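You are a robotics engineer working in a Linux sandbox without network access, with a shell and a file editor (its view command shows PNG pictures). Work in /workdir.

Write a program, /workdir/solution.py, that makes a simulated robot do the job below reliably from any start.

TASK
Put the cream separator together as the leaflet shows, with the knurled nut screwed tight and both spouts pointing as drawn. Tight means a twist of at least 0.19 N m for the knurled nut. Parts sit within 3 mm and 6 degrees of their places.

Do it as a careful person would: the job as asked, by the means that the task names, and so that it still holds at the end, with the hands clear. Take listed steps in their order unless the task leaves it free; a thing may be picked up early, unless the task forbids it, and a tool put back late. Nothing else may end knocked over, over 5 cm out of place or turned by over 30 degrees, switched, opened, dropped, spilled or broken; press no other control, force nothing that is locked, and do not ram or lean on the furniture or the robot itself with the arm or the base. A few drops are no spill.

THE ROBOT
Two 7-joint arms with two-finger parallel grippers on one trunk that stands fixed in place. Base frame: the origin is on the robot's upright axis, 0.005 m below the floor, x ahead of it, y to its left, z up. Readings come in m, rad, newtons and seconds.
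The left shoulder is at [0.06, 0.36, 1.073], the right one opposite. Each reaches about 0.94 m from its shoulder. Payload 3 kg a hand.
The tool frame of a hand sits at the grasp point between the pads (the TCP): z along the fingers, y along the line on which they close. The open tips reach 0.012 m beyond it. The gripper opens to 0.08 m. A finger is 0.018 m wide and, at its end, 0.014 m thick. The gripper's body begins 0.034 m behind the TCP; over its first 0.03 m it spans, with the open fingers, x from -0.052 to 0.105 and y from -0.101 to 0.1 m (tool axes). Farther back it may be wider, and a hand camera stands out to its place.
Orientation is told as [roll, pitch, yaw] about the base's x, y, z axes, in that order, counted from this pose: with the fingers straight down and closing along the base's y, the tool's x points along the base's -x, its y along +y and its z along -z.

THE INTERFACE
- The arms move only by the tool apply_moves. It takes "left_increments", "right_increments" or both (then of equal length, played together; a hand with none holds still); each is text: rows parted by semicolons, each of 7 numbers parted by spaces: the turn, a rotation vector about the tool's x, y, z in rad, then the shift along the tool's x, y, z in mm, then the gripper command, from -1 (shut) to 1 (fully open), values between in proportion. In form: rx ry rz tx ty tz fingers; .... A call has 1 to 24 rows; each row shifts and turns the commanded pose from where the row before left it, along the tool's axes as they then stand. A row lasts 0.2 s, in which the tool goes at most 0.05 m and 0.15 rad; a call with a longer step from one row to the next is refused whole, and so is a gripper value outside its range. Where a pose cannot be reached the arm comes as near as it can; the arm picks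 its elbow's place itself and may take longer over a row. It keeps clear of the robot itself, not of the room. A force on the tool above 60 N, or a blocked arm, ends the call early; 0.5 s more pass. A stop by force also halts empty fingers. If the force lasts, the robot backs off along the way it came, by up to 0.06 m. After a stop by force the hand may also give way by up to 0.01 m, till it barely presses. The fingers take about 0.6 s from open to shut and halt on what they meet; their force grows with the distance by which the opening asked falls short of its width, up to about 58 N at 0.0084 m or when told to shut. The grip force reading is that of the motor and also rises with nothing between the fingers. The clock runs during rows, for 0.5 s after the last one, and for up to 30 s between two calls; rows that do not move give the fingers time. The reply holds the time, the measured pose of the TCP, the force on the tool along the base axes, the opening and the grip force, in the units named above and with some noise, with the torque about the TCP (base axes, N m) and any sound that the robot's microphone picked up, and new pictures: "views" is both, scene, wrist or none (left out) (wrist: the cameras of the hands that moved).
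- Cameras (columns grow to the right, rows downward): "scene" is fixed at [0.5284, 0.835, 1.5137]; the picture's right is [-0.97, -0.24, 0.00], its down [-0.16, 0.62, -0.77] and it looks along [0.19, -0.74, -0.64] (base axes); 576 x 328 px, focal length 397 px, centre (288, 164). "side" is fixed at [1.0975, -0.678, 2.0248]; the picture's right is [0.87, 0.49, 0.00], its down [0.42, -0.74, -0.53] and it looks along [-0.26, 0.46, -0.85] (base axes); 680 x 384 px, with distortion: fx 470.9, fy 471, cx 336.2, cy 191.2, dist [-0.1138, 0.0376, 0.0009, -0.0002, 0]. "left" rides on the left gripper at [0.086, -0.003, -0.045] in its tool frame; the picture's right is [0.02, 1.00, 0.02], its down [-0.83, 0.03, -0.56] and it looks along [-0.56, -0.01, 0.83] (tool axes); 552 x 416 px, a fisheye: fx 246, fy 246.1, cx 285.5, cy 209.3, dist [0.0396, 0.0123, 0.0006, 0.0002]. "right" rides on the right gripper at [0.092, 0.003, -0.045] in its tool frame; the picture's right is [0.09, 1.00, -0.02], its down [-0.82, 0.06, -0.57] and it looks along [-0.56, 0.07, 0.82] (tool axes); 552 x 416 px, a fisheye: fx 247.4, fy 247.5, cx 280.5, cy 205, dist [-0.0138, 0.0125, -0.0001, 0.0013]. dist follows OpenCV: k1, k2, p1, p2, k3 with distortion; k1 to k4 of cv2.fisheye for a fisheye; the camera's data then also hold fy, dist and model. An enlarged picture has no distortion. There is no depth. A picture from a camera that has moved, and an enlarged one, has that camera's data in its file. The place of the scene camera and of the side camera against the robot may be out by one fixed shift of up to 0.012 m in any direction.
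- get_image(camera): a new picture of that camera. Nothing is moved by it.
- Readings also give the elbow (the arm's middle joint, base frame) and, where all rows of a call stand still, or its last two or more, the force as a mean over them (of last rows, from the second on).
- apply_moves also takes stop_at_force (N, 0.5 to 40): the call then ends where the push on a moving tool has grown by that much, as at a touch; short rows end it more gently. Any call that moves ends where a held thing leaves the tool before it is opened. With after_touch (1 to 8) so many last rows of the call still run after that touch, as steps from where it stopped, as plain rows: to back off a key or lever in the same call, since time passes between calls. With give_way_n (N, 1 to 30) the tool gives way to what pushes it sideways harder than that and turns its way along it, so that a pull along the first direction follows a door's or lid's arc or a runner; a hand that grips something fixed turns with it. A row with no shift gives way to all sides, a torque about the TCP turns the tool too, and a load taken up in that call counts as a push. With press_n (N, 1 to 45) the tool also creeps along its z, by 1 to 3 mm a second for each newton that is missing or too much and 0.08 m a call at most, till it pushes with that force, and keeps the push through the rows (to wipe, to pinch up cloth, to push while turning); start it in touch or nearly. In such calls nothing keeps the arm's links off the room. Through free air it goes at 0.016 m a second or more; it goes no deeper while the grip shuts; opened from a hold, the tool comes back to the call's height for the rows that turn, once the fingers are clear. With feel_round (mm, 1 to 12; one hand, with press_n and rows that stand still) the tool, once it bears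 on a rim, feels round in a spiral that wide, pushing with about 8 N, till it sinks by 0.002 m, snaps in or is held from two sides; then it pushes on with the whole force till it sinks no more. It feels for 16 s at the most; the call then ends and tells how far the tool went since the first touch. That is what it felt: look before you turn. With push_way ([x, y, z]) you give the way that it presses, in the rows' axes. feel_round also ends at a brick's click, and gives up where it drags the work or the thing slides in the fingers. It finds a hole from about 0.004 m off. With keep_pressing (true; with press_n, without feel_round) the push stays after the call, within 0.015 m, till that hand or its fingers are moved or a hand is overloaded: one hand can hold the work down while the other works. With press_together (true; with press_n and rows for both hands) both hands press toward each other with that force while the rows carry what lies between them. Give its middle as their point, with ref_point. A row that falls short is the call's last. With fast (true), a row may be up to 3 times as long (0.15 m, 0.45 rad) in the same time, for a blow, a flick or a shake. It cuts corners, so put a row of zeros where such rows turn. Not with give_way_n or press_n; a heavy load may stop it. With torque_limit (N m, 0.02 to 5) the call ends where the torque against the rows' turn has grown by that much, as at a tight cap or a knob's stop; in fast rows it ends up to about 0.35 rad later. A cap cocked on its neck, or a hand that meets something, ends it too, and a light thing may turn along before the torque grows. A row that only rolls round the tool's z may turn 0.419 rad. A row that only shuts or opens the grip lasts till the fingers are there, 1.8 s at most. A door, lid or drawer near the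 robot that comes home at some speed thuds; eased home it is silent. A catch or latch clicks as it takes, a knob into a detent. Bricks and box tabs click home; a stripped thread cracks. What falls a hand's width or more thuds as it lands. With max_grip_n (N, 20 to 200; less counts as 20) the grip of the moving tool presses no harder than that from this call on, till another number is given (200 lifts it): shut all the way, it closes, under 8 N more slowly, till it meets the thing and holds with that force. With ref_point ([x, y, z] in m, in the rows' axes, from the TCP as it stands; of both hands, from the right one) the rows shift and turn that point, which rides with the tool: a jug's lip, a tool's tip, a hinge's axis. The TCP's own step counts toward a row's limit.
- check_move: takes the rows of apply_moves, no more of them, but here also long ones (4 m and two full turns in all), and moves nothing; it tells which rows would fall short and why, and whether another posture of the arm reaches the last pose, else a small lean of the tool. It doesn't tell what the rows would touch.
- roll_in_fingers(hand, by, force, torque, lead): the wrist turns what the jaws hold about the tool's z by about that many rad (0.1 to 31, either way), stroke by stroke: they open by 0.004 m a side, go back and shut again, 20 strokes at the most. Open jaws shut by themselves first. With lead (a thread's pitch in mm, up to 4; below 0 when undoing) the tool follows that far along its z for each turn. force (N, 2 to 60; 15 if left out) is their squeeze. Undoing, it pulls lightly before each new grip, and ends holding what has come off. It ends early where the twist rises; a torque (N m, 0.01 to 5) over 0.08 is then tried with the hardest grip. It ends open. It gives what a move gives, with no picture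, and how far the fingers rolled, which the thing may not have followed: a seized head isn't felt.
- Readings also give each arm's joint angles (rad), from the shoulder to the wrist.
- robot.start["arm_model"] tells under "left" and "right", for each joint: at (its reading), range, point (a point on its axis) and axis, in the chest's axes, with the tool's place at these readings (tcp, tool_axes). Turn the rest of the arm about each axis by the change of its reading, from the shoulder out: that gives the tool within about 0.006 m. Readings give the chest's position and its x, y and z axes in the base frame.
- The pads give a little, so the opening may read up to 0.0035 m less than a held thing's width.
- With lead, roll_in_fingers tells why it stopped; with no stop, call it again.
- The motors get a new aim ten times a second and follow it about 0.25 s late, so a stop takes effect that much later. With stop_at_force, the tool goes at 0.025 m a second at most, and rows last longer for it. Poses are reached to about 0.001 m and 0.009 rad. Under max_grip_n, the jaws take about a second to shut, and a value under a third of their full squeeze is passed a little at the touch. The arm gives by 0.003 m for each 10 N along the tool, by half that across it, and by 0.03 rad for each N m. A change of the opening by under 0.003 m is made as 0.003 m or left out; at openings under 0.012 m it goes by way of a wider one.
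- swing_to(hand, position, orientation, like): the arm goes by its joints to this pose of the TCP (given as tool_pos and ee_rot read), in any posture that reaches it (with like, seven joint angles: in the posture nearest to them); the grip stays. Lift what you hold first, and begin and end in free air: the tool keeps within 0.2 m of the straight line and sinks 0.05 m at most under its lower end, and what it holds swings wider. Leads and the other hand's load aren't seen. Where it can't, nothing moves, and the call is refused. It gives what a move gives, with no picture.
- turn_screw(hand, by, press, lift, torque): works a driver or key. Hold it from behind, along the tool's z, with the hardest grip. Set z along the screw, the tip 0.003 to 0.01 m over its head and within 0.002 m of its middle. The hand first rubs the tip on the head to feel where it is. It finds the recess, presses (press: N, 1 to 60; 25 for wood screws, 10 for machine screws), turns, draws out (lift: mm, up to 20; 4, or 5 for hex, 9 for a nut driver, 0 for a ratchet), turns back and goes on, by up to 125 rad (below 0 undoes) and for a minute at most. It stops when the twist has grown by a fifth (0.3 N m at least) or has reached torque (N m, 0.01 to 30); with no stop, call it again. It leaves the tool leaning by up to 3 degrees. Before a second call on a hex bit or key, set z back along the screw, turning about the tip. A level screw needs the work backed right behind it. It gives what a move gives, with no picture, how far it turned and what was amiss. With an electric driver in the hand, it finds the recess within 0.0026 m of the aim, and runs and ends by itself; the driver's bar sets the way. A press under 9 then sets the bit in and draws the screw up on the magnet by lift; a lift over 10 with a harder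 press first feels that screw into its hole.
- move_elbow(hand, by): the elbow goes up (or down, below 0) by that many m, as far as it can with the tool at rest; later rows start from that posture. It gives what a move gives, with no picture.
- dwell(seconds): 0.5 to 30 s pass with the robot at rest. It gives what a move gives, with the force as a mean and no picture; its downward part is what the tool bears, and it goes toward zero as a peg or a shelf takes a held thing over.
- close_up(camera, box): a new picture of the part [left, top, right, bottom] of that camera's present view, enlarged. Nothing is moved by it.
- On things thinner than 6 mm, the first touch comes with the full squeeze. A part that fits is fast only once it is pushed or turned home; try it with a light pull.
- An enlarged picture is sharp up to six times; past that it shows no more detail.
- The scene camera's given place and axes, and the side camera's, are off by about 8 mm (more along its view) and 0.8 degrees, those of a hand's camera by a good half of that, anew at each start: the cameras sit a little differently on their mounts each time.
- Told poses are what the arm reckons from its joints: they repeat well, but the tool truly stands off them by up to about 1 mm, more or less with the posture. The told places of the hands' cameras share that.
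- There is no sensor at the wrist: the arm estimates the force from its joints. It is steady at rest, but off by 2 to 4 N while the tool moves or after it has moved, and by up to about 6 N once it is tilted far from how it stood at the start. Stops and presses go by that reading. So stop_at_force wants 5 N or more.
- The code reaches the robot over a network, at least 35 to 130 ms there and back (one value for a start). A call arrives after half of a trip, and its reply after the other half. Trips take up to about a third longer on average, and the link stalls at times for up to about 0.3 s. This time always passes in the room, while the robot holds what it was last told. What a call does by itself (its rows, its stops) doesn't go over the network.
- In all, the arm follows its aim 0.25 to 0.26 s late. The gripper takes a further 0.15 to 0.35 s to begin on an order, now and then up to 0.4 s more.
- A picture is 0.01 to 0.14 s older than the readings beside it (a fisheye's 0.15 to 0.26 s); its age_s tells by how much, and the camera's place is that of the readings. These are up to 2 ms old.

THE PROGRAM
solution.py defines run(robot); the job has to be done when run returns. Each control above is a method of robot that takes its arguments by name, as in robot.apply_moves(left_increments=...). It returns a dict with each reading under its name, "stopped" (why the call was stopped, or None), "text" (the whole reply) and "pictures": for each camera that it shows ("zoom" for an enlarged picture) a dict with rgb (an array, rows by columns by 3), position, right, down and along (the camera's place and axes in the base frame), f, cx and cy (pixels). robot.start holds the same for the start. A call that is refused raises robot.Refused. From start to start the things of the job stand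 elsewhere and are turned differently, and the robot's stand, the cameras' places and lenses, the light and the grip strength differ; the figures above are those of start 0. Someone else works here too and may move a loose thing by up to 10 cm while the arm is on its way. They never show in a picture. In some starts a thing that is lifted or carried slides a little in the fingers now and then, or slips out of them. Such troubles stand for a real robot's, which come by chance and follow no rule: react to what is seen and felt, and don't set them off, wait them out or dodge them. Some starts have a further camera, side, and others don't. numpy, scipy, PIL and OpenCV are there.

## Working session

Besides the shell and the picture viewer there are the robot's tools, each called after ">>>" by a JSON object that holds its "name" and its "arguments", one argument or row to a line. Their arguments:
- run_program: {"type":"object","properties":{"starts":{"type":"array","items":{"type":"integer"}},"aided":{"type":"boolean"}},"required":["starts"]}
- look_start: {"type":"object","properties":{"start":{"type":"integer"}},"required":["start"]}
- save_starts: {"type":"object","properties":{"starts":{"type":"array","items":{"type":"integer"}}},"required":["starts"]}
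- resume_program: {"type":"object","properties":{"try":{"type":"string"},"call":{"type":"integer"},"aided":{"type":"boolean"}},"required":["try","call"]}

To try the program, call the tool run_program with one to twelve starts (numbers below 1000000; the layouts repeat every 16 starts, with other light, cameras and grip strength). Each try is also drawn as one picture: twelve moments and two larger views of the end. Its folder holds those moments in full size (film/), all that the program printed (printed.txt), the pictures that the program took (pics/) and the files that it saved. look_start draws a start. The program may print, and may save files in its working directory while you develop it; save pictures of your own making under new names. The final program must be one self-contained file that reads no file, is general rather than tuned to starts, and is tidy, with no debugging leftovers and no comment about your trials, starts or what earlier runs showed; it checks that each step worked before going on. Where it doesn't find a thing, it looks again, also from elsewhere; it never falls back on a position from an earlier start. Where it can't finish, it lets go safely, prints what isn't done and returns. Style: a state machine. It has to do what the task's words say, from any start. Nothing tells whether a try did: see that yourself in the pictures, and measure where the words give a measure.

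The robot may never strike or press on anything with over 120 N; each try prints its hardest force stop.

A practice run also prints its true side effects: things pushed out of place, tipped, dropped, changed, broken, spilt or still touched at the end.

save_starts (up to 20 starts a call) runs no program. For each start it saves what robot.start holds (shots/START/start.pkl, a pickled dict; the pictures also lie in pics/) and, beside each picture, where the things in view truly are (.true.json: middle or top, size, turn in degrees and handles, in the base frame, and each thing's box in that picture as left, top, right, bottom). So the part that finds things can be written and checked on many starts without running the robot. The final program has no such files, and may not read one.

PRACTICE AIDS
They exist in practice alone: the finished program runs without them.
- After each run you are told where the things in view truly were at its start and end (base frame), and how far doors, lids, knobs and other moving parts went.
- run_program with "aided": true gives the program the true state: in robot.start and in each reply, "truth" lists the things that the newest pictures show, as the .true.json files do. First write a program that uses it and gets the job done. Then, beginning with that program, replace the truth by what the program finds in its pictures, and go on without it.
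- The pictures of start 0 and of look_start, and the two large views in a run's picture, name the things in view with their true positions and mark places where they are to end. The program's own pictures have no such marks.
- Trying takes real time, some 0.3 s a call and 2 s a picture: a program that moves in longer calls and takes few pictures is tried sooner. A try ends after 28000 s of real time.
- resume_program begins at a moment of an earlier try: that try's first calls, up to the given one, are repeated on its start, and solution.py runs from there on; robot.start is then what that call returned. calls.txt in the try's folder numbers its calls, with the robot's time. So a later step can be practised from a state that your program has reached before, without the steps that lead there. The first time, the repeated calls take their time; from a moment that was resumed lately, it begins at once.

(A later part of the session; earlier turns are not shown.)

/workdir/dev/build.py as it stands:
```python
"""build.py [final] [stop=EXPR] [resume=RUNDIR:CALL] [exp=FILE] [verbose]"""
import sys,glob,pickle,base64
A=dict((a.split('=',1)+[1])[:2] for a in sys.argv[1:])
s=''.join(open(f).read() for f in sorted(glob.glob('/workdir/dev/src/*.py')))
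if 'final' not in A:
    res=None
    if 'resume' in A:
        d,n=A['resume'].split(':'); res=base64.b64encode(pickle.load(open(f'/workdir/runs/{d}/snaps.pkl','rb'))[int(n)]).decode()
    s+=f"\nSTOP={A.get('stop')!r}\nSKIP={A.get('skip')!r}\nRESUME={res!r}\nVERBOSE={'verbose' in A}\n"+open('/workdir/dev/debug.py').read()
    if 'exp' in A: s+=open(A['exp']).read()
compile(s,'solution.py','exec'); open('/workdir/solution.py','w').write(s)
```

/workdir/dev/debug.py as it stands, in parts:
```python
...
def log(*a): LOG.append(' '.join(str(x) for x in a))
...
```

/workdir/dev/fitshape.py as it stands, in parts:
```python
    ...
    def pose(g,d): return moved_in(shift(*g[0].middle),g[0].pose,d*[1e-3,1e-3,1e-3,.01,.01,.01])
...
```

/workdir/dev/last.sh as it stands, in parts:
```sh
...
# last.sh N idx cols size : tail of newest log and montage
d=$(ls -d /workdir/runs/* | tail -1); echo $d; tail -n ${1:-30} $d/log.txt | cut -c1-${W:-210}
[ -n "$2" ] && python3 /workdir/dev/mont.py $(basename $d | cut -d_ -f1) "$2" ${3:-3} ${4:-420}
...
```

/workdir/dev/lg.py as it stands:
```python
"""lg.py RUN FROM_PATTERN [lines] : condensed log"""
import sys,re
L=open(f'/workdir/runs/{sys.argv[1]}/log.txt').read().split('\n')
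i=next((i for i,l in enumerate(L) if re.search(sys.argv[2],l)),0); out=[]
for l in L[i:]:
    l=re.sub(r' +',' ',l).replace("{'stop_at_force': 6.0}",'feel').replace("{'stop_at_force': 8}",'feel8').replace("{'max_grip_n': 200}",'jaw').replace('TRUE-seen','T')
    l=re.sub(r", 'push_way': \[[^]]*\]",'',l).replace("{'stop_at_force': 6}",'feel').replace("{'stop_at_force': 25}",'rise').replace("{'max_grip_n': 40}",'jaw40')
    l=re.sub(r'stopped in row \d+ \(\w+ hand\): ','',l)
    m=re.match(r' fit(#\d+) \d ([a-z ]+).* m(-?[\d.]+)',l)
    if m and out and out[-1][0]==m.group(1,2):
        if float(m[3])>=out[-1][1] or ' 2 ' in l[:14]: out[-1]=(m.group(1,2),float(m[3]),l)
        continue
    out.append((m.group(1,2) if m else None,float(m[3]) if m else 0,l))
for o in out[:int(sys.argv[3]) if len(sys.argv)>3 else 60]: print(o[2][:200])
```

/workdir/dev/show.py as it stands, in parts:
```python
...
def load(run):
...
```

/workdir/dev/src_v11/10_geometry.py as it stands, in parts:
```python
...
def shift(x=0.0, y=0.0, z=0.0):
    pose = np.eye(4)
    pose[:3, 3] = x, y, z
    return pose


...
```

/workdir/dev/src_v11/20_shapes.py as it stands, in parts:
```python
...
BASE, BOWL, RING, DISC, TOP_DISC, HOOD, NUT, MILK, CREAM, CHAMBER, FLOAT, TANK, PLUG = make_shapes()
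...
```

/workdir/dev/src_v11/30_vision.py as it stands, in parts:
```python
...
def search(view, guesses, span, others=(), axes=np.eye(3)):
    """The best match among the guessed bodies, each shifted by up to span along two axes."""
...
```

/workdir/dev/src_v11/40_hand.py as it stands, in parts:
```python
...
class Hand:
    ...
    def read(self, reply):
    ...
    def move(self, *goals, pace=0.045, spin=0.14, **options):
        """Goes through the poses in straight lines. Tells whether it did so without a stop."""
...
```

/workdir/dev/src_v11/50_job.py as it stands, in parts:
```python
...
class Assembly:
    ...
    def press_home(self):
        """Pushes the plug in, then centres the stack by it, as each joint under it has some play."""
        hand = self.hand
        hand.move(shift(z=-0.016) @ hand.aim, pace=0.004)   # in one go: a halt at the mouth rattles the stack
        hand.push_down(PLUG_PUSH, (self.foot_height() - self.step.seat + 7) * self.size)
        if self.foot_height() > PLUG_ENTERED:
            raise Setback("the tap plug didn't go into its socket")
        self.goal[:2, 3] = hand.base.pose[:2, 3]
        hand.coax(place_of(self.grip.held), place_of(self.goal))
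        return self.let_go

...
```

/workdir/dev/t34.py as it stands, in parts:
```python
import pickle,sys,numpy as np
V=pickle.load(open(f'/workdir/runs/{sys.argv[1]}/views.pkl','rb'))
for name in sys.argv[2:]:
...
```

```bash
cd /workdir/dev; cat debug.py; python3 lg.py 086_start90 'line_up tap plug' 14; tail -c 1500 ../runs/086_start90/printed.txt
```

```text
# ======================= development layer =======================
import pickle, time, traceback
np.set_printoptions(suppress=True, precision=1, linewidth=200)
LOG = []; JOINTS = []
def log(*a): LOG.append(' '.join(str(x) for x in a))
class Spy:
    def __init__(s, robot): s.r = robot; s.start = robot.start; s.Refused = robot.Refused; s.n = 0; s.truth = list(robot.start.get('truth') or []); s.last = []; s.clock = 0
    def __getattr__(s, name):
        def call(**kw):
            s.n += 1
            r = getattr(s.r, name)(**kw)
            s.clock = r.get('clock', s.clock)
            if 'left_joint angles' in r: JOINTS.append([s.n, *r['left_joint angles'], *r['right_joint angles'], *r['left_tool_pos'], *r['right_tool_pos']])
            if r.get('pictures'): s.last = r.get('truth') or []
            extra = [l for l in r['text'].split('\n') if not l.startswith(('clock', 'left_', 'right_', 'chest', 'left joints', 'right joints')) and 'of its own' not in l and 'stops so far' not in l and l.strip()]
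            side = kw.get('hand') or ('left' if 'left_increments' in kw else 'right' if 'right_increments' in kw else None)
            opts = {k: v for k, v in kw.items() if 'increments' not in k}
            if side and (extra or opts or VERBOSE):
                log('      #%d %s' % (s.n, name if name != 'apply_moves' else ''), opts, np.array(r[side + '_tool_pos']) * 1e3, 'F', r[side + '_wrist_force'], 'Tz', r[side + '_torque'][2], 'o', r[side + '_opening'], r[side + '_grip_force'],
                    ' | '.join(extra).replace('the force on the tool changed by as much as was asked; the commanded pose now lies on the row\'s line, as far along as the tool got', 'touch'))
            elif extra and name == 'dwell': log('      #%d dwell' % s.n, extra)
            return r
        return call
def desc(b): return '%s %s h%.1f t%.1f m%.2f' % (b.shape.name, place_of(b.pose) * 1e3, np.degrees(heading_of(b.pose)), np.degrees(tilt_of(b.pose)), b.match)
def true(spy, b):
    c = [t for t in spy.last if t['name'] == b.shape.name]
    if not c: return ''
    t = min(c, key=lambda t: np.linalg.norm(np.array(t['centre']) - b.middle)); C = np.array(t['centre'])
    if 'spout' in t['name']: C = C - 33.8 * b.size * np.array([np.cos(np.radians(t['yaw'])), np.sin(np.radians(t['yaw'])), b.pose[2, 0]])
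    return 'TRUE-seen %s yaw %s tilt %s z %s' % ((C - b.middle) * 1e3, t.get('yaw'), t.get('tilt'), t.get('foot_top_z', t.get('top_z')))
VIEWS = []; SNAPS = {}; CUR = {}
_look = Hand.look
def look(self, *a, **k):
    v = _look(self, *a, **k); job = CUR['job']
    v.rec = dict(n=self.robot.n, picture=dict(v.picture, rgb=None), tool=v.tool, mount=self.mount, opening=self.opening, side=self.side, state=CUR['state'], truth=self.robot.last, size=job.size, table=job.table, fits=[],
                 built=[(b.shape.name, b.pose.copy()) for b in job.built], part=job.part and (job.part.shape.name, job.part.pose.copy()), held=job.grip and job.grip.held.copy())
    VIEWS.append(v.rec); return v
Hand.look = look
_refine = refine
def refine(views, body, leeway, others=(), *a, **k):
    b = _refine(views, body, leeway, others, *a, **k)
    for v in views:
        if hasattr(v, 'rec'): v.rec['fits'].append((b.shape.name, b.pose.copy(), b.size, b.match, [(o.shape.name, o.pose.copy()) for o in others]))
    if not CUR.get('quiet') and CUR['state'] not in ('survey', 'find_base', 'look_for', 'measure_base') and (CUR['state'] != 'read_leaflet' or a and len(a[0]) == 4): log('    fit#%d' % CUR['job'].robot.n, len(views), desc(b), true(CUR['job'].robot, b))
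    return b
_hunt = hunt
def hunt(view, body, leeway, frame, others=()):
    CUR['quiet'] = 1; b = _hunt(view, body, leeway, frame, others); CUR['quiet'] = 0
    view.rec['fits'][-6:] = [(b.shape.name, b.pose.copy(), b.size, b.match, [(o.shape.name, o.pose.copy()) for o in others])]
    log('    fit#%d' % CUR['job'].robot.n, 1, desc(b), true(CUR['job'].robot, b)); return b
_locate = locate
def locate(views, guesses, others=()):
    CUR['quiet'] = 1; b = _locate(views, guesses, others); CUR['quiet'] = 0
    for v in views: v.rec['fits'] = [(b.shape.name, b.pose.copy(), b.size, b.match, [])]
    log('    locate#%d' % CUR['job'].robot.n, len(guesses), 'first %.2f' % guesses[0].match, desc(b), true(CUR['job'].robot, b)); return b
_cal = calibrate
def calibrate(sightings, mount, base):
    m, b, e = _cal(sightings, mount, base)
    log('    cal', place_of(inverse(mount) @ m) * 1e3, turn_of(inverse(mount) @ m) * 1e3, place_of(b.pose) * 1e3, 's %.4f err %.2f' % (b.size * 1e3, e), np.array([100 * x.match for _, x in sightings], int)); return m, b, e
ALL = {s.name: s for s in globals().copy().values() if isinstance(s, Shape)}
class P(pickle.Pickler):
    def persistent_id(s, o):
        if isinstance(o, Shape): return ('shape', o.name)
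        if isinstance(o, Step): return ('step', STEPS.index(o))
        if isinstance(o, Spy): return ('spy', 0)
        if isinstance(o, np.ndarray) and o.size > 50000: return ('arr', o.shape)
def run(robot):
    import io, base64
    spy = Spy(robot); t0 = time.time()
    if RESUME:
        class U(pickle.Unpickler):
            def persistent_load(s, k): return ALL[k[1]] if k[0] == 'shape' else STEPS[k[1]] if k[0] == 'step' else spy if k[0] == 'spy' else np.zeros(k[1], np.uint8) if k[0] == 'arr' else globals()[k[1]]
        job, name, spy.n = U(io.BytesIO(base64.b64decode(RESUME))).load()
    else:
        job = Assembly(spy); name = None
        T = {t['name']: t for t in spy.truth}
        if 'drying board' in T: log('true scale %.3f table %.3f' % (T['drying board']['size'][0] / .3, T['drying board']['foot_top_z'][0]))
    CUR['job'] = job; CUR['name'] = name
    adv = Assembly.advance
    class P2(P):
        def persistent_id(s, o): return ('cls', o.__name__) if isinstance(o, type) and globals().get(o.__name__) is o else P.persistent_id(s, o)
    def dump(self, name):
        f = io.BytesIO(); P2(f).dump((self, name, spy.n)); SNAPS.setdefault(spy.n, f.getvalue())
    CUR['dump'] = dump
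    def advance(self, state):
        CUR['state'] = state.__name__
        if SKIP and state.__name__ == 'choose': self.todo = [s for s in self.todo if s.shape not in eval(SKIP)]
        dump(self, state.__name__)
        if STOP and eval(STOP, globals(), dict(job=self, state=state.__name__, done=len(STEPS) - len(self.todo))): return None
        open('log.txt', 'w').write('\n'.join(LOG) + '\n'); import resource
        log('@%d t%.0f r%.0f/%dMB %s %s %s' % (spy.n, spy.clock, time.time() - t0, resource.getrusage(0).ru_maxrss / 1e3, state.__name__, self.todo[0].shape.name if self.todo else '', self.hand.side))
        nxt = adv(self, state)
        if state.__name__ == 'read_leaflet': log('    drawn', np.degrees(list(self.drawn.values())))
        if state.__name__ == 'look_for' and self.part: log('    ', desc(self.part), true(spy, self.part))
        if state.__name__ == 'survey':
            spy.last, keep = spy.truth, spy.last
            for b in self.loose: log('    ', desc(b), true(spy, b))
        if state.__name__ == 'find_base' and self.built: log('    ', desc(self.built[0]), self.size)
        if state.__name__ == 'measure_base': log('    heading %.1f' % np.degrees(self.heading))
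        if state.__name__ == 'choose' and self.grip and self.todo and self.part and nxt == self.approach:
            g = self.grip; l, y = lean_and_yaw(g.tool)
            log('    grip', self.part.shape.name, g.hand.side, 'yaw %.0f lean %.2f reach %.3f room %.3f' % (np.degrees(y), np.linalg.norm(l), g.hand.spare_reach(g.tool), g.hand.room(g.tool, g.opening, self.obstacles(self.part)[1:])))
        if state.__name__ == 'take': CUR['held'] = self.grip.held.copy()
        if state.__name__ == 'line_up' and 'held' in CUR:
            log('    in hand: shift', (place_of(self.grip.held) - place_of(CUR['held'])) * 1e3, 'turn', np.degrees(turn_of(self.grip.held @ inverse(CUR['held']))))
        return nxt
    Assembly.advance = advance
    import builtins
    globals()['print'] = lambda *a, **k: (log('PRINT', *a), builtins.print(*a, **k))
    try:
        if 'experiment' in globals(): CUR['state'] = 'exp'; experiment(job, spy)
        elif name:
            state = getattr(job, name)
            while state: state = job.advance(state)
        else: job.run()
    except Exception: log(traceback.format_exc()); builtins.print(traceback.format_exc()[-700:])
    builtins.print('done %d, real %.0f s' % (len(STEPS) - len(job.todo), time.time() - t0))
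    open('log.txt', 'w').write('\n'.join(LOG) + '\n'); pickle.dump(VIEWS, open('views.pkl', 'wb')); pickle.dump(SNAPS, open('snaps.pkl', 'wb')); pickle.dump(JOINTS, open('joints.pkl', 'wb'))
@398 t839 r1273/323MB line_up tap plug right
 fit#399 1 tap plug [ 752.4 -122.8 1038.7] h91.2 t0.1 m0.75 T [ 0.5 -0.1 -0.3] yaw -89.0 tilt 0 z [1.039, 1.126]
 fit#400 1 milk tank [ 755.9 -122. 927.8] h-28.8 t0.0 m0.64 T [ 0.1 -0. -0.3] yaw -107.0 tilt 0 z [0.928, 1.011]
 in hand: shift [-0.7 0.2 1.3] turn [-0.1 0. 0.4]
@400 t839 r1276/323MB lower tap plug right
 #406 feel [ 756.1 -122.6 1038.7] F [0.7, -0.6, 3.1] Tz 0.25 o 0.0128 37.6 
@406 t850 r1288/323MB press_home tap plug right
@433 t872 r1376/323MB let_go tap plug right
 #434 jaw [ 755.2 -124. 1012.6] F [1.9, 1.0, 3.0] Tz 0.28 o 0.025 0.1 
 #435 rise [ 754.7 -124.8 1062.1] F [1.7, 0.8, 2.4] Tz 0.07 o 0.025 0.1 
@435 t876 r1381/323MB check tap plug right
 fit#437 1 tap plug [ 754.6 -124.1 932.5] h91.1 t0.1 m0.75 T [ 0.4 0. -0.1] yaw -89.0 tilt 0 z [0.932, 1.019]
@437 t878 r1384/323MB review right
 fit#439 1 milk spout [ 755.2 -122.8 805.2] h120.5 t0.0 m0.78 T [ 0.8 -0.4 -0.9] yaw 120.0 tilt 0 z [0.804, 0.86]
done 15, real 1405 s
```

```bash
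cd /workdir/dev; ls x*.py; cat > xfloat.py <<'EOF'

_move = Hand.move
def _mv(self, *a, **k):
    ok = _move(self, *a, **k)
    if CUR['state'] in ('press_home', 'lower', 'let_go') and CUR['job'].part.shape is PLUG:
        T = {t['name']: t for t in self.robot.r.get_image(camera='scene').get('truth') or []}
        log('        ', *['%s %s %s t%s|' % (n[-7:], np.array(T[n]['centre']) * 1e3, T[n]['yaw'], T[n].get('tilt')) for n in ('float', 'float chamber', 'milk tank', 'tap plug') if n in T])
    return ok
Hand.move = _mv
EOF
python3 build.py resume=086_start90:400 verbose exp=xfloat.py "stop=state=='check'"
```

```text
x1.py
x2.py
x3.py
x4.py
x5.py
x6.py
x7.py
x8.py
xdrop.py
xq.py
xr.py
xs.py
xv.py
xv2.py
```

>>> {"name": "resume_program", "arguments": {
  "try": "086_start90",
  "call": 400,
  "aided": true
}}

```text
start 90: the program ran to its end; ended at 878 s after 70 calls; force stops 0; side effects: none; picture: runs/087_start90/film.png
truly, at the start (base frame, m): bowl bottom middle [0.915, -0.177, 0.773], turned -136.0 degrees; rubber ring middle [0.702, -0.376, 0.756]; cone disc middle [0.618, -0.307, 0.763], turned -9.0 degrees; cone disc middle [0.626, -0.386, 0.763], turned 75.0 degrees; cone disc middle [0.634, -0.465, 0.763], turned 6.0 degrees; cone disc middle [0.642, -0.545, 0.763], turned 176.0 degrees; top disc middle [0.694, -0.299, 0.77], turned -160.0 degrees; bowl hood middle [0.636, -0.084, 0.761], turned -53.0 degrees; milk spout middle [0.834, -0.348, 0.762], turned -62.0 degrees; cream spout middle [0.665, 0.21, 0.753], turned 50.0 degrees; float chamber middle [0.857, 0.061, 0.758], turned -98.0 degrees; float middle [0.648, 0.007, 0.75], turned -95.0 degrees; milk tank middle [0.839, 0.226, 0.776], turned -80.0 degrees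; tap plug middle [0.71, -0.559, 0.788], turned -43.0 degrees; knurled nut middle [0.692, -0.468, 0.751], turned -115.0 degrees; drying board middle [0.668, -0.422, 0.754], turned -84.0 degrees
truly, at the end (base frame, m): bowl bottom middle [0.755, -0.124, 0.85], turned -159.0 degrees; rubber ring middle [0.754, -0.123, 0.821]; cone disc middle [0.755, -0.124, 0.83], turned -9.0 degrees; cone disc middle [0.755, -0.124, 0.835], turned 81.0 degrees; cone disc middle [0.755, -0.124, 0.84], turned 21.0 degrees; cone disc middle [0.755, -0.124, 0.844], turned -159.0 degrees; top disc middle [0.755, -0.124, 0.856], turned -159.0 degrees; bowl hood middle [0.755, -0.123, 0.849], turned -82.0 degrees; milk spout middle [0.738, -0.092, 0.832], turned 120.0 degrees; cream spout middle [0.738, -0.155, 0.872], turned -119.0 degrees; float chamber middle [0.755, -0.124, 0.91], turned -111.0 degrees; float middle [0.755, -0.124, 0.915], turned -109.0 degrees; milk tank middle [0.754, -0.123, 0.969], turned -107.0 degrees; tap plug middle [0.755, -0.123, 0.976], turned -89.0 degrees; knurled nut middle [0.755, -0.124, 0.883], turned 23.0 degrees; drying board middle [0.668, -0.422, 0.754], turned -84.0 degrees
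done 14, real 136 s
```

```bash
cd /workdir/dev; sed 's/  */ /g' ../runs/087_start90/log.txt | cut -c1-190 | sed 's/ {} / /; s/chamber/ch/; s/lk tank/tk/; s/ap plug/pl/' | paste - - | sed 's/Tz.*o 0.01[0-9]* [0-9.]*//' | cut -c1-260 | head -50
```

```text
@400 t0 r0/86MB lower tpl right	 #401 [ 753.4 -123.6 1098.2] F [1.5, -0.5, 2.2]  
 float [ 756. -123. 915.] -109.0 t0| ch [ 756. -123. 910.] -112.0 t0| tk [ 756. -122. 969.] -107.0 t0| pl [ 754. -122. 1061.] -88.0 t0|	 #402 [ 756.5 -122. 1098.2] F [-0.5, 0.1, 1.7]  
 float [ 756. -123. 915.] -109.0 t0| ch [ 756. -123. 910.] -112.0 t0| tk [ 756. -122. 969.] -107.0 t0| pl [ 756. -121. 1060.] -89.0 t0|	 #403 [ 756.1 -122.9 1097.9] F [-0.8, -0.5, 2.6]  
 float [ 756. -123. 915.] -109.0 t0| ch [ 756. -123. 910.] -112.0 t0| tk [ 756. -122. 969.] -107.0 t0| pl [ 756. -122. 1060.] -89.0 t0|	 #404 {'stop_at_force': 6} [ 756.3 -122.7 1038.6] F [0.6, -0.9, 2.1]  
 float [ 756. -123. 915.] -109.0 t0| ch [ 756. -123. 910.] -112.0 t0| tk [ 756. -122. 969.] -107.0 t0| pl [ 756. -122. 1001.] -89.0 t0|	@404 t848 r11/90MB press_home tpl right
 #405 [ 756.6 -123.2 1030.7] F [-1.3, -0.8, 16.2]  	 float [ 756. -123. 915.] -109.0 t0| ch [ 756. -123. 910.] -112.0 t0| tk [ 756. -122. 969.] -107.0 t0| pl [ 757. -122. 993.] -89.0 t0|
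 #406 [ 756.5 -123.1 1029.3] F [0.7, -1.4, 15.7]  	 float [ 756. -123. 915.] -109.0 t0| ch [ 756. -123. 910.] -112.0 t0| tk [ 756. -122. 969.] -107.0 t0| pl [ 757. -122. 992.] -89.0 t0|
 #407 [ 756.8 -123.1 1029.2] F [-0.9, -1.2, 19.1]  	 float [ 756. -123. 915.] -109.0 t0| ch [ 756. -123. 910.] -112.0 t0| tk [ 756. -122. 969.] -107.0 t0| pl [ 757. -122. 991.] -89.0 t0|
 #408 [ 756.6 -123.2 1028. ] F [-1.1, -1.7, 20.9]  	 float [ 756. -123. 915.] -109.0 t0| ch [ 756. -123. 910.] -112.0 t0| tk [ 756. -122. 969.] -107.0 t0| pl [ 757. -122. 990.] -89.0 t0|
 #409 [ 756.4 -122.9 1025.6] F [-0.2, -2.2, 20.4]  	 float [ 756. -123. 915.] -109.0 t0| ch [ 756. -123. 910.] -112.0 t0| tk [ 756. -122. 969.] -107.0 t0| pl [ 757. -122. 988.] -89.0 t0|
 #410 [ 756.6 -122.9 1023.5] F [-1.1, -2.4, 19.8]  	 float [ 756. -123. 915.] -109.0 t0| ch [ 756. -123. 910.] -112.0 t0| tk [ 756. -122. 969.] -107.0 t0| pl [ 757. -122. 986.] -89.0 t0|
 #411 [ 756.8 -122.9 1021.9] F [-0.8, -2.6, 20.2]  	 float [ 756. -123. 915.] -109.0 t0| ch [ 756. -123. 910.] -112.0 t0| tk [ 756. -122. 969.] -107.0 t0| pl [ 757. -122. 984.] -89.0 t0|
 #412 [ 756.5 -122.9 1019.5] F [0.1, -1.7, 19.3]  	 float [ 756. -123. 915.] -109.0 t0| ch [ 756. -123. 910.] -112.0 t0| tk [ 756. -122. 969.] -107.0 t0| pl [ 757. -122. 982.] -89.0 t0|
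 #413 [ 756.8 -122.9 1018. ] F [-0.4, -1.3, 19.9]  	 float [ 756. -123. 915.] -109.0 t0| ch [ 756. -123. 910.] -112.0 t0| tk [ 756. -122. 969.] -107.0 t0| pl [ 757. -122. 980.] -89.0 t0|
 #414 [ 756.7 -123. 1015.6] F [0.3, -0.4, 19.7]  	 float [ 756. -123. 915.] -109.0 t0| ch [ 756. -123. 910.] -112.0 t0| tk [ 756. -122. 969.] -107.0 t0| pl [ 757. -122. 978.] -89.0 t0|
 #415 [ 757. -122.7 1013.6] F [-2.2, 0.2, 20.0]  	 float [ 756. -123. 915.] -109.0 t0| ch [ 756. -123. 910.] -112.0 t0| tk [ 756. -122. 969.] -107.0 t0| pl [ 757. -122. 976.] -89.0 t0|
 #416 [ 756.9 -122.7 1013.3] F [0.0, 0.1, 21.3]  	 float [ 756. -123. 915.] -109.0 t0| ch [ 756. -123. 910.] -112.0 t0| tk [ 756. -122. 969.] -107.0 t0| pl [ 757. -122. 976.] -89.0 t0|
 #417 [ 756.9 -122.7 1013.3] F [-0.5, 0.0, 24.9]  	 float [ 756. -123. 915.] -109.0 t0| ch [ 756. -123. 910.] -112.0 t0| tk [ 756. -122. 969.] -107.0 t0| pl [ 757. -122. 976.] -89.0 t0|
 #418 [ 757. -122.7 1013.3] F [-1.9, -0.2, 29.0]  	 float [ 756. -123. 915.] -109.0 t0| ch [ 756. -123. 910.] -112.0 t0| tk [ 756. -122. 969.] -107.0 t0| pl [ 757. -122. 976.] -89.0 t0|
 #419 [ 757.1 -122.7 1013.2] F [-2.1, -0.2, 31.4]  	 float [ 756. -123. 915.] -109.0 t0| ch [ 756. -123. 910.] -112.0 t0| tk [ 756. -122. 969.] -107.0 t0| pl [ 757. -122. 976.] -89.0 t0|
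 #420 [ 757.1 -122.6 1013.2] F [-4.5, -0.7, 35.6]  	 float [ 756. -123. 915.] -109.0 t0| ch [ 756. -123. 910.] -112.0 t0| tk [ 756. -122. 969.] -107.0 t0| pl [ 757. -122. 976.] -89.0 t0|
 #421 [ 757.1 -122.6 1013.2] F [-4.7, -0.9, 38.2]  	 float [ 756. -123. 915.] -109.0 t0| ch [ 756. -123. 910.] -112.0 t0| tk [ 756. -122. 969.] -107.0 t0| pl [ 757. -122. 976.] -89.0 t0|
 #422 [ 757.2 -122.6 1013.2] F [-5.5, -1.1, 41.0]  	 float [ 756. -123. 915.] -109.0 t0| ch [ 756. -123. 910.] -112.0 t0| tk [ 756. -122. 969.] -107.0 t0| pl [ 757. -122. 976.] -89.0 t0|
 #423 [ 757.2 -122.6 1013.1] F [-6.2, -1.4, 43.8]  	 float [ 756. -123. 915.] -109.0 t0| ch [ 756. -123. 910.] -112.0 t0| tk [ 756. -122. 969.] -107.0 t0| pl [ 757. -122. 976.] -89.0 t0|
 #424 [ 757.3 -122.6 1013.1] F [-8.7, -1.8, 48.3]  	 float [ 756. -123. 915.] -109.0 t0| ch [ 756. -123. 910.] -112.0 t0| tk [ 756. -122. 969.] -107.0 t0| pl [ 757. -122. 976.] -89.0 t0|
 #425 [ 757.3 -122.6 1013.1] F [-8.5, -2.0, 50.5]  	 float [ 756. -123. 915.] -109.0 t0| ch [ 756. -123. 910.] -112.0 t0| tk [ 756. -122. 969.] -107.0 t0| pl [ 757. -122. 976.] -89.0 t0|
 #426 [ 757.3 -122.6 1013.1] F [-2.7, -1.1, 26.1]  	 float [ 756. -123. 915.] -109.0 t0| ch [ 756. -123. 910.] -112.0 t0| tk [ 756. -122. 969.] -107.0 t0| pl [ 757. -122. 976.] -89.0 t0|
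 #427 [ 757.2 -122.6 1013.1] F [0.4, -0.6, 13.9]  	 float [ 756. -123. 915.] -109.0 t0| ch [ 756. -123. 910.] -112.0 t0| tk [ 756. -122. 969.] -107.0 t0| pl [ 757. -122. 976.] -89.0 t0|
 #428 [ 756.9 -122.5 1013.1] F [0.6, -0.2, 7.9]  	 float [ 756. -123. 915.] -109.0 t0| ch [ 756. -123. 910.] -112.0 t0| tk [ 756. -122. 969.] -107.0 t0| pl [ 757. -122. 976.] -89.0 t0|
 #429 [ 756.7 -122.3 1013.1] F [0.3, 0.2, 4.9]  	 float [ 756. -123. 915.] -109.0 t0| ch [ 756. -123. 910.] -112.0 t0| tk [ 756. -122. 969.] -107.0 t0| pl [ 756. -122. 976.] -89.0 t0|
 #430 [ 756.5 -122.5 1013. ] F [0.4, 0.1, 0.6]  	 float [ 756. -123. 915.] -109.0 t0| ch [ 756. -123. 910.] -112.0 t0| tk [ 755. -122. 969.] -107.0 t0| pl [ 756. -122. 976.] -89.0 t0|
 #431 [ 755.3 -123.4 1013.1] F [1.3, -0.2, -0.6]  	 float [ 755. -124. 915.] -109.0 t0| ch [ 755. -123. 910.] -111.0 t0| tk [ 754. -123. 969.] -107.0 t0| pl [ 755. -123. 976.] -89.0 t0|
 #432 [ 755.6 -124.8 1013.4] F [1.3, -0.7, -0.8]  	 float [ 755. -124. 915.] -109.0 t0| ch [ 755. -124. 910.] -111.0 t0| tk [ 755. -124. 969.] -107.0 t0| pl [ 755. -124. 976.] -89.0 t0|
 #433 [ 755.1 -124.3 1013.6] F [1.5, -0.6, -0.1]  	 float [ 755. -124. 915.] -109.0 t0| ch [ 755. -124. 910.] -111.0 t0| tk [ 754. -124. 970.] -107.0 t0| pl [ 755. -124. 976.] -89.0 t0|
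@433 t874 r130/90MB let_go tpl right	 #434 {'max_grip_n': 200} [ 755.1 -123.9 1014.3] F [1.6, -1.2, 3.1] Tz -0.01 o 0.025 0.1 
 float [ 755. -124. 915.] -109.0 t0| ch [ 755. -124. 910.] -111.0 t0| tk [ 754. -123. 969.] -107.0 t0| pl [ 755. -123. 976.] -89.0 t0|	 #435 {'stop_at_force': 25} [ 754.8 -123.6 1064.4] F [1.7, -1.2, 1.9] Tz -0.09 o 0.025 0.0 
 float [ 755. -124. 915.] -109.0 t0| ch [ 755. -124. 910.] -111.0 t0| tk [ 754. -123. 969.] -107.0 t0| pl [ 755. -123. 976.] -89.0 t0|	
```

```bash
cd /workdir/dev; python3 - <<'EOF'
import pickle,numpy as np
J=pickle.load(open('/workdir/runs/086_start90/joints.pkl','rb'))
print([(j[0],*np.round(np.array(j[-3:])*1e3,1).tolist()) for j in J if 405<j[0]<436])
EOF
cat > /workdir/solution.py <<'EOF'
def run(robot):
    print(robot.start['right_wrist_force'])
EOF
```

```text
[(406, 756.1, -122.6, 1038.7), (407, 756.5, -123.1, 1031.2), (408, 756.5, -123.2, 1029.1), (409, 756.6, -123.2, 1028.8), (410, 756.8, -123.1, 1027.1), (411, 756.6, -123.2, 1026.0), (412, 756.7, -123.1, 1023.1), (413, 756.8, -123.1, 1021.8), (414, 756.6, -122.9, 1020.3), (415, 756.5, -122.9, 1020.3), (416, 756.8, -122.8, 1014.9), (417, 756.9, -122.8, 1013.5), (418, 757.1, -123.0, 1012.8), (419, 757.1, -123.0, 1012.8), (420, 757.1, -123.0, 1012.8), (421, 757.2, -123.1, 1012.8), (422, 757.3, -123.1, 1012.7), (423, 757.3, -123.1, 1012.7), (424, 757.4, -123.1, 1012.7), (425, 757.6, -123.0, 1012.7), (426, 757.9, -122.9, 1012.6), (427, 758.1, -122.8, 1012.5), (428, 758.0, -122.8, 1012.5), (429, 757.7, -122.7, 1012.5), (430, 757.4, -122.6, 1012.5), (431, 756.5, -122.8, 1012.4), (432, 755.7, -123.5, 1012.5), (433, 755.2, -123.9, 1012.6), (434, 755.2, -124.0, 1012.6), (435, 754.7, -124.8, 1062.1)]
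```

>>> {"name": "resume_program", "arguments": {
  "try": "086_start90",
  "call": 412,
  "aided": true
}}

```text
start 90: the program ran to its end; ended at 856 s after 0 calls; force stops 0; side effects: sep plug is still touched; picture: runs/088_start90/film.png
truly, at the start (base frame, m): bowl bottom middle [0.915, -0.177, 0.773], turned -136.0 degrees; rubber ring middle [0.702, -0.376, 0.756]; cone disc middle [0.618, -0.307, 0.763], turned -9.0 degrees; cone disc middle [0.626, -0.386, 0.763], turned 75.0 degrees; cone disc middle [0.634, -0.465, 0.763], turned 6.0 degrees; cone disc middle [0.642, -0.545, 0.763], turned 176.0 degrees; top disc middle [0.694, -0.299, 0.77], turned -160.0 degrees; bowl hood middle [0.636, -0.084, 0.761], turned -53.0 degrees; milk spout middle [0.834, -0.348, 0.762], turned -62.0 degrees; cream spout middle [0.665, 0.21, 0.753], turned 50.0 degrees; float chamber middle [0.857, 0.061, 0.758], turned -98.0 degrees; float middle [0.648, 0.007, 0.75], turned -95.0 degrees; milk tank middle [0.839, 0.226, 0.776], turned -80.0 degrees; tap plug middle [0.71, -0.559, 0.788], turned -43.0 degrees; knurled nut middle [0.692, -0.468, 0.751], turned -115.0 degrees; drying board middle [0.668, -0.422, 0.754], turned -84.0 degrees
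truly, at the end (base frame, m): milk spout middle [0.738, -0.092, 0.832], turned 120.0 degrees; cream spout middle [0.739, -0.156, 0.872], turned -118.0 degrees; float chamber middle [0.756, -0.123, 0.91], turned -106.0 degrees; milk tank middle [0.756, -0.123, 0.969], turned -113.0 degrees; tap plug middle [0.756, -0.122, 0.986], turned -89.0 degrees; drying board middle [0.668, -0.422, 0.754], turned -84.0 degrees; leaflet middle [1.106, 0.073, 0.866], turned -92.0 degrees
[-1.1, -0.1, 20.6]
```

```bash
cd /workdir/dev; cat > t35.py <<'EOF'
import glob,pickle,numpy as np,sys,re,os
for d in sorted(glob.glob('/workdir/runs/*')):
    if d.split('/')[-1][:3]<sys.argv[1] or not os.path.exists(d+'/joints.pkl'): continue
    L=open(d+'/log.txt').read()
    m=re.search(r'@(\d+) .* press_home tap plug (\w+)',L); e=re.search(r'@(\d+) .* let_go tap plug',L)
    if not(m and e): continue
    V=pickle.load(open(d+'/views.pkl','rb')); J={j[0]:j for j in pickle.load(open(d+'/joints.pkl','rb'))}
    a,b=int(m[1]),int(e[1]); k=-1 if m[2]=='right' else -4
    z=np.array([J[i][k] for i in range(a,b+1) if i in J])*1e3
    def T(rs):
        o={}
        for r in rs: o.update({t['name']:t for t in r['truth']})
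        return o
    A=T([r for r in V if r['n']<=a]); B=T([r for r in V if r['n']>b][:1])
    try: print(d.split('/')[-1],'go' if 'in one go' in open(d+'/solution.py').read() else '--',np.round(z[:5]-z.min(),1),[int(B[n]['yaw']-A[n]['yaw']) for n in('float','float chamber','milk tank')],np.round(1e3*(np.subtract(B['float']['centre'],B['float chamber']['centre'])-np.subtract(A['float']['centre'],A['float chamber']['centre']))[:2]))
    except KeyError: pass
EOF
python3 t35.py 040 | sed 's/  */ /g'
```

```text
056_start50 -- [21.6 21.6 21.6 20.8 18.4] [0, 0, 0] [0. 0.]
056_start51 -- [20. 20. 20. 20. 20.] [0, 0, 0] [ 0. -1.]
056_start52 -- [20.4 20.5 20.5 20.5 19.2] [0, 1, 0] [-1. 0.]
056_start53 -- [19.9 19.9 19.9 19.9 19.8] [0, 0, 0] [-1. 0.]
056_start54 -- [19.3 19.2 19.2 19.2 19.2] [-1, 0, 0] [1. 0.]
059_start55 -- [20.6 20.6 20.6 20.5 20.5] [0, 1, 0] [-1. 0.]
059_start57 -- [20.7 20.7 20.7 20.7 20.6] [-1, 0, 0] [1. 0.]
059_start58 -- [22.6 22.6 22.5 22.5 22.5] [0, 0, 0] [0. 0.]
059_start59 -- [21.4 21.4 21.4 21.4 21.3] [16, 6, 1] [2. 4.]
059_start60 -- [19.7 19.7 19.7 19.7 18.8] [0, 0, 0] [1. 0.]
059_start62 -- [18.8 18.7 18.6 17.9 16.2] [0, 0, 0] [ 0. -1.]
059_start63 -- [9.5 8.6 8.6 8.6 8.6] [0, 0, -1] [0. 1.]
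059_start64 -- [33.1 33.1 33.1 33. 33. ] [0, 0, 0] [1. 1.]
059_start65 -- [21.6 21.6 21.6 21.6 21.5] [0, 0, 1] [0. 0.]
059_start66 -- [22.6 22.6 22.6 22.5 22.5] [0, 0, -1] [0. 0.]
059_start67 -- [19.6 19.6 19.6 19.6 18.4] [0, 0, 0] [0. 0.]
063_start61 go [33.7 26.9 25.5 25.5 24.3] [0, 0, 0] [1. 0.]
065_start68 go [23. 15.9 14.3 14.3 14.2] [0, 0, 0] [0. 0.]
065_start69 go [26.7 21.4 20.5 18.6 18.6] [0, 0, 0] [1. 0.]
065_start70 go [20.6 19.4 19.2 17.8 16.8] [1, 0, 0] [-1. 1.]
065_start72 go [24.4 13.8 11.9 9.4 7.1] [0, 0, 0] [1. 0.]
065_start73 go [23.2 18. 16.1 14.9 14.9] [0, 0, 0] [-1. 0.]
065_start75 go [25.5 18.3 16.8 15.5 15.2] [0, 0, 0] [0. 0.]
071_start72 go [0.3 0.2 0.2 0.2 0.2] [0, -1, 0] [ 0. -1.]
072_start76 go [22.7 18.4 17. 15.6 14.4] [0, 0, 0] [0. 0.]
072_start78 go [23.4 12.4 10.1 8.6 7.2] [0, 1, 0] [-1. 1.]
072_start79 go [24.2 15. 14. 12. 9.9] [0, 0, 0] [-1. 0.]
072_start80 go [23. 12.8 10.7 9.1 7.2] [0, 0, 0] [0. 1.]
072_start81 go [25.4 15. 13.3 11.2 9. ] [0, 0, 0] [1. 0.]
072_start83 go [21.9 8.5 7. 6.8 1.7] [0, 0, 0] [-1. -1.]
086_start84 go [21.9 14.8 14.8 14.1 12.1] [-1, 0, 0] [ 0. -1.]
086_start85 go [22.9 13.5 11.5 9.6 7.7] [0, 0, 0] [0. 1.]
086_start86 go [22.5 15. 15. 13.6 10.9] [0, 0, 0] [0. 1.]
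086_start87 go [23.1 10.6 9. 7.2 5. ] [0, 0, 0] [0. 0.]
086_start88 go [24.6 13.1 10.5 9.2 6.3] [0, 0, 0] [ 1. -1.]
086_start89 go [21.7 15.8 14.5 14.5 13.9] [0, 0, 0] [-1. 1.]
086_start90 go [26.3 18.8 16.7 16.4 14.7] [12, 6, -6] [4. 1.]
086_start91 go [24.6 14.8 13. 10.4 8.2] [0, 0, 0] [0. 1.]
```

```bash
cd /workdir/dev; cat > xfloat2.py <<'EOF'

def tr(hand):
    T = {t['name']: t for t in hand.robot.r.get_image(camera='scene').get('truth') or []}
    log('        ', *['%s %s %s t%s|' % (n[-7:], np.array(T[n]['centre']) * 1e3, T[n]['yaw'], T[n].get('tilt')) for n in ('float', 'float chamber', 'milk tank', 'tap plug') if n in T])
def experiment(job, spy):
    hand = job.hand
    hand.move(shift(z=-0.016) @ hand.aim, pace=0.004); tr(hand)
    for i in range(2): spy.dwell(seconds=1); tr(hand)
    for i in range(5): hand.move(shift(z=-0.002) @ hand.aim); tr(hand)
EOF
python3 build.py resume=086_start90:406 verbose exp=xfloat2.py
```

```text
(no output)
```

>>> {"name": "resume_program", "arguments": {
  "try": "086_start90",
  "call": 406,
  "aided": true
}}

```text
start 90: the program ran to its end; ended at 860 s after 16 calls; force stops 0; side effects: sep plug is still touched; picture: runs/089_start90/film.png
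truly, at the start (base frame, m): bowl bottom middle [0.915, -0.177, 0.773], turned -136.0 degrees; rubber ring middle [0.702, -0.376, 0.756]; cone disc middle [0.618, -0.307, 0.763], turned -9.0 degrees; cone disc middle [0.626, -0.386, 0.763], turned 75.0 degrees; cone disc middle [0.634, -0.465, 0.763], turned 6.0 degrees; cone disc middle [0.642, -0.545, 0.763], turned 176.0 degrees; top disc middle [0.694, -0.299, 0.77], turned -160.0 degrees; bowl hood middle [0.636, -0.084, 0.761], turned -53.0 degrees; milk spout middle [0.834, -0.348, 0.762], turned -62.0 degrees; cream spout middle [0.665, 0.21, 0.753], turned 50.0 degrees; float chamber middle [0.857, 0.061, 0.758], turned -98.0 degrees; float middle [0.648, 0.007, 0.75], turned -95.0 degrees; milk tank middle [0.839, 0.226, 0.776], turned -80.0 degrees; tap plug middle [0.71, -0.559, 0.788], turned -43.0 degrees; knurled nut middle [0.692, -0.468, 0.751], turned -115.0 degrees; drying board middle [0.668, -0.422, 0.754], turned -84.0 degrees
truly, at the end (base frame, m): milk spout middle [0.738, -0.092, 0.832], turned 120.0 degrees; cream spout middle [0.739, -0.155, 0.872], turned -119.0 degrees; float chamber middle [0.756, -0.123, 0.91], turned -112.0 degrees; milk tank middle [0.756, -0.122, 0.969], turned -107.0 degrees; tap plug middle [0.757, -0.122, 0.986], turned -89.0 degrees; drying board middle [0.668, -0.422, 0.754], turned -84.0 degrees; leaflet middle [1.106, 0.073, 0.866], turned -92.0 degrees
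done 14, real 43 s
```

```bash
cd /workdir/dev; sed 's/  */ /g' ../runs/089_start90/log.txt | cut -c1-190
```

```text
 #407 {} [ 756.8 -122.7 1030.4] F [-1.2, 0.0, 17.1] Tz 0.18 o 0.0128 38.1 
 float [ 756. -123. 915.] -109.0 t0| chamber [ 756. -123. 910.] -112.0 t0| lk tank [ 756. -122. 969.] -107.0 t0| ap plug [ 757. -122. 993.] -89.0 t0|
 float [ 756. -123. 915.] -109.0 t0| chamber [ 756. -123. 910.] -112.0 t0| lk tank [ 756. -122. 969.] -107.0 t0| ap plug [ 757. -122. 992.] -89.0 t0|
 float [ 756. -123. 915.] -109.0 t0| chamber [ 756. -123. 910.] -112.0 t0| lk tank [ 756. -122. 969.] -107.0 t0| ap plug [ 757. -122. 992.] -89.0 t0|
 #410 {} [ 757. -122.6 1029.5] F [-1.9, -0.1, 18.6] Tz 0.16 o 0.0128 38.3 
 float [ 756. -123. 915.] -109.0 t0| chamber [ 756. -123. 910.] -112.0 t0| lk tank [ 756. -122. 969.] -107.0 t0| ap plug [ 757. -122. 992.] -89.0 t0|
 #411 {} [ 757. -122.7 1029.1] F [-1.6, -0.3, 21.3] Tz 0.2 o 0.0128 37.6 
 float [ 756. -123. 915.] -109.0 t0| chamber [ 756. -123. 910.] -112.0 t0| lk tank [ 756. -122. 969.] -107.0 t0| ap plug [ 757. -122. 991.] -89.0 t0|
 #412 {} [ 756.8 -122.7 1027.7] F [-0.7, -0.4, 20.8] Tz 0.18 o 0.0128 37.5 
 float [ 756. -123. 915.] -109.0 t0| chamber [ 756. -123. 910.] -112.0 t0| lk tank [ 756. -122. 969.] -107.0 t0| ap plug [ 757. -122. 990.] -89.0 t0|
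 #413 {} [ 757. -122.6 1025.4] F [-2.1, -0.7, 21.1] Tz 0.18 o 0.0128 38.2 
 float [ 756. -123. 915.] -109.0 t0| chamber [ 756. -123. 910.] -112.0 t0| lk tank [ 756. -122. 969.] -107.0 t0| ap plug [ 757. -122. 988.] -89.0 t0|
 #414 {} [ 756.8 -122.6 1024. ] F [-1.4, -1.2, 20.5] Tz 0.22 o 0.0128 37.7 
 float [ 756. -123. 915.] -109.0 t0| chamber [ 756. -123. 910.] -112.0 t0| lk tank [ 756. -122. 969.] -107.0 t0| ap plug [ 757. -122. 986.] -89.0 t0|
```

```bash
cd /workdir/dev; cat > /workdir/solution.py <<'EOF'
def run(robot):
    print(robot.start['right_wrist_force'], robot.start['right_torque'], robot.start['right_tool_pos'], robot.start['right_ee_rot'], robot.start['right_grip_force'], robot.start['right_opening'])
    for i in range(3):
        T = {t['name']: t for t in robot.get_image(camera='scene').get('truth') or []}
        print([(T[n]['centre'], T[n]['yaw']) for n in ('float', 'float chamber', 'milk tank', 'tap plug') if n in T])
        robot.dwell(seconds=1)
EOF
```

```text
(no output)
```

>>> {"name": "resume_program", "arguments": {
  "try": "086_start90",
  "call": 407,
  "aided": true
}}

```text
start 90: the program ran to its end; ended at 857 s after 6 calls; force stops 0; side effects: sep plug is still touched; picture: runs/090_start90/film.png
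truly, at the start (base frame, m): bowl bottom middle [0.915, -0.177, 0.773], turned -136.0 degrees; rubber ring middle [0.702, -0.376, 0.756]; cone disc middle [0.618, -0.307, 0.763], turned -9.0 degrees; cone disc middle [0.626, -0.386, 0.763], turned 75.0 degrees; cone disc middle [0.634, -0.465, 0.763], turned 6.0 degrees; cone disc middle [0.642, -0.545, 0.763], turned 176.0 degrees; top disc middle [0.694, -0.299, 0.77], turned -160.0 degrees; bowl hood middle [0.636, -0.084, 0.761], turned -53.0 degrees; milk spout middle [0.834, -0.348, 0.762], turned -62.0 degrees; cream spout middle [0.665, 0.21, 0.753], turned 50.0 degrees; float chamber middle [0.857, 0.061, 0.758], turned -98.0 degrees; float middle [0.648, 0.007, 0.75], turned -95.0 degrees; milk tank middle [0.839, 0.226, 0.776], turned -80.0 degrees; tap plug middle [0.71, -0.559, 0.788], turned -43.0 degrees; knurled nut middle [0.692, -0.468, 0.751], turned -115.0 degrees; drying board middle [0.668, -0.422, 0.754], turned -84.0 degrees
truly, at the end (base frame, m): milk spout middle [0.738, -0.092, 0.832], turned 120.0 degrees; cream spout middle [0.739, -0.156, 0.872], turned -118.0 degrees; float chamber middle [0.756, -0.123, 0.91], turned -106.0 degrees; milk tank middle [0.755, -0.123, 0.969], turned -113.0 degrees; tap plug middle [0.756, -0.122, 0.994], turned -89.0 degrees; drying board middle [0.668, -0.422, 0.754], turned -84.0 degrees; leaflet middle [1.106, 0.073, 0.866], turned -92.0 degrees
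[-1.1, -0.4, 17.4] [0.22, 0.49, 0.18] [0.7564, -0.1232, 1.0311] [-0.007, -0.003, 1.597] 38.3 0.0128
[([0.759, -0.122, 0.915], -97.0), ([0.756, -0.123, 0.91], -106.0), ([0.755, -0.123, 0.969], -113.0), ([0.756, -0.122, 0.994], -89.0)]
[([0.759, -0.122, 0.915], -97.0), ([0.756, -0.123, 0.91], -106.0), ([0.755, -0.123, 0.969], -113.0), ([0.756, -0.122, 0.994], -89.0)]
[([0.759, -0.122, 0.915], -97.0), ([0.756, -0.123, 0.91], -106.0), ([0.755, -0.123, 0.969], -113.0), ([0.756, -0.122, 0.994], -89.0)]
```

```bash
cd /workdir/dev; cat > xfloat2.py <<'EOF'

def tr(hand):
    T = {t['name']: t for t in hand.robot.r.get_image(camera='scene').get('truth') or []}
    return ' '.join(['%s %d|' % (np.array(T[n]['centre']) * 1e3 - (756, -123, 900), T[n]['yaw']) for n in ('float', 'float chamber', 'milk tank', 'tap plug') if n in T])
def experiment(job, spy):
    hand = job.hand; top = hand.aim
    for pace in (0.004,) * 6 + (0.001,) * 5 + (0.012,) * 6:
        hand.move(shift(z=-0.011) @ top, pace=pace); a = (hand.pose[2, 3] * 1e3, hand.force[2])
        hand.move(top, pace=0.012)
        log(pace, a, tr(hand))
EOF
python3 build.py resume=086_start90:406 exp=xfloat2.py
```

```text
(no output)
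```

>>> {"name": "resume_program", "arguments": {
  "try": "086_start90",
  "call": 406,
  "aided": true
}}

```text
start 90: the program ran to its end; ended at 892 s after 51 calls; force stops 0; side effects: sep plug is still touched; picture: runs/091_start90/film.png
truly, at the start (base frame, m): bowl bottom middle [0.915, -0.177, 0.773], turned -136.0 degrees; rubber ring middle [0.702, -0.376, 0.756]; cone disc middle [0.618, -0.307, 0.763], turned -9.0 degrees; cone disc middle [0.626, -0.386, 0.763], turned 75.0 degrees; cone disc middle [0.634, -0.465, 0.763], turned 6.0 degrees; cone disc middle [0.642, -0.545, 0.763], turned 176.0 degrees; top disc middle [0.694, -0.299, 0.77], turned -160.0 degrees; bowl hood middle [0.636, -0.084, 0.761], turned -53.0 degrees; milk spout middle [0.834, -0.348, 0.762], turned -62.0 degrees; cream spout middle [0.665, 0.21, 0.753], turned 50.0 degrees; float chamber middle [0.857, 0.061, 0.758], turned -98.0 degrees; float middle [0.648, 0.007, 0.75], turned -95.0 degrees; milk tank middle [0.839, 0.226, 0.776], turned -80.0 degrees; tap plug middle [0.71, -0.559, 0.788], turned -43.0 degrees; knurled nut middle [0.692, -0.468, 0.751], turned -115.0 degrees; drying board middle [0.668, -0.422, 0.754], turned -84.0 degrees
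truly, at the end (base frame, m): milk spout middle [0.738, -0.092, 0.832], turned 120.0 degrees; cream spout middle [0.739, -0.155, 0.872], turned -119.0 degrees; float chamber middle [0.756, -0.123, 0.91], turned -109.0 degrees; milk tank middle [0.755, -0.123, 0.978], turned -110.0 degrees; tap plug middle [0.756, -0.122, 1.001], turned -89.0 degrees; drying board middle [0.668, -0.422, 0.754], turned -84.0 degrees
done 14, real 125 s
```

```bash
cd /workdir/dev; sed 's/  */ /g; s/np.float64//g' ../runs/091_start90/log.txt | cut -c1-190
```

```text
0.004 ((1035.0), (15.4)) [ 0. 0. 15.] -109| [ 0. 0. 10.] -112| [ 0. 1. 71.] -107| [ 0. 1. 99.] -89|
0.004 ((1034.8999999999999), (13.6)) [ 0. 0. 15.] -109| [ 0. 0. 10.] -112| [-1. 1. 72.] -107| [ 0. 1. 99.] -89|
0.004 ((1033.1999999999998), (12.3)) [ 2. -1. 15.] -100| [ 0. 0. 10.] -109| [-1. 1. 73.] -110| [ 0. 1. 100.] -89|
0.004 ((1033.5), (12.1)) [ 2. -1. 15.] -100| [ 0. 0. 10.] -109| [-1. 1. 73.] -110| [ -1. 1. 100.] -89|
0.004 ((1033.3000000000002), (11.6)) [ 2. -1. 15.] -100| [ 0. 0. 10.] -109| [ 0. 1. 73.] -110| [ 0. 1. 100.] -89|
0.004 ((1033.0), (12.3)) [ 2. -1. 15.] -100| [ 0. 0. 10.] -109| [ 0. 0. 73.] -110| [ 0. 1. 100.] -89|
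0.001 ((1033.1), (12.0)) [ 2. -1. 15.] -100| [ 0. 0. 10.] -109| [-1. 1. 73.] -110| [ 0. 1. 100.] -89|
0.001 ((1033.1999999999998), (11.6)) [ 2. -1. 15.] -100| [ 0. 0. 10.] -109| [ 0. 0. 73.] -110| [ 0. 1. 100.] -89|
0.001 ((1033.1999999999998), (11.5)) [ 2. -1. 15.] -100| [ 0. 0. 10.] -109| [ 0. 0. 73.] -110| [ 0. 1. 100.] -89|
0.001 ((1033.1), (12.5)) [ 2. -1. 15.] -100| [ 0. 0. 10.] -109| [-1. 1. 73.] -110| [ 0. 1. 100.] -89|
0.001 ((1033.1), (12.6)) [ 2. -1. 15.] -100| [ 0. 0. 10.] -109| [ 0. 0. 73.] -110| [ 0. 0. 100.] -89|
0.012 ((1032.3), (9.7)) [ 2. -1. 15.] -100| [ 0. 0. 10.] -109| [-1. 0. 74.] -110| [ 0. 1. 100.] -89|
0.012 ((1031.4), (7.6)) [ 2. -1. 15.] -100| [ 0. 0. 10.] -109| [-1. 1. 76.] -110| [ 0. 1. 101.] -89|
0.012 ((1030.8999999999999), (7.0)) [ 2. -1. 15.] -100| [ 0. 0. 10.] -109| [ 0. 1. 76.] -110| [ 0. 1. 101.] -89|
0.012 ((1030.6), (6.8)) [ 2. -1. 15.] -100| [ 0. 0. 10.] -109| [ 0. 0. 76.] -110| [ 0. 1. 100.] -89|
0.012 ((1030.1), (8.8)) [ 2. -1. 15.] -100| [ 0. 0. 10.] -109| [-1. 0. 77.] -110| [ 0. 1. 101.] -89|
0.012 ((1029.3000000000002), (6.3)) [ 2. -1. 15.] -100| [ 0. 0. 10.] -109| [-1. 0. 78.] -110| [ 0. 1. 101.] -89|
```

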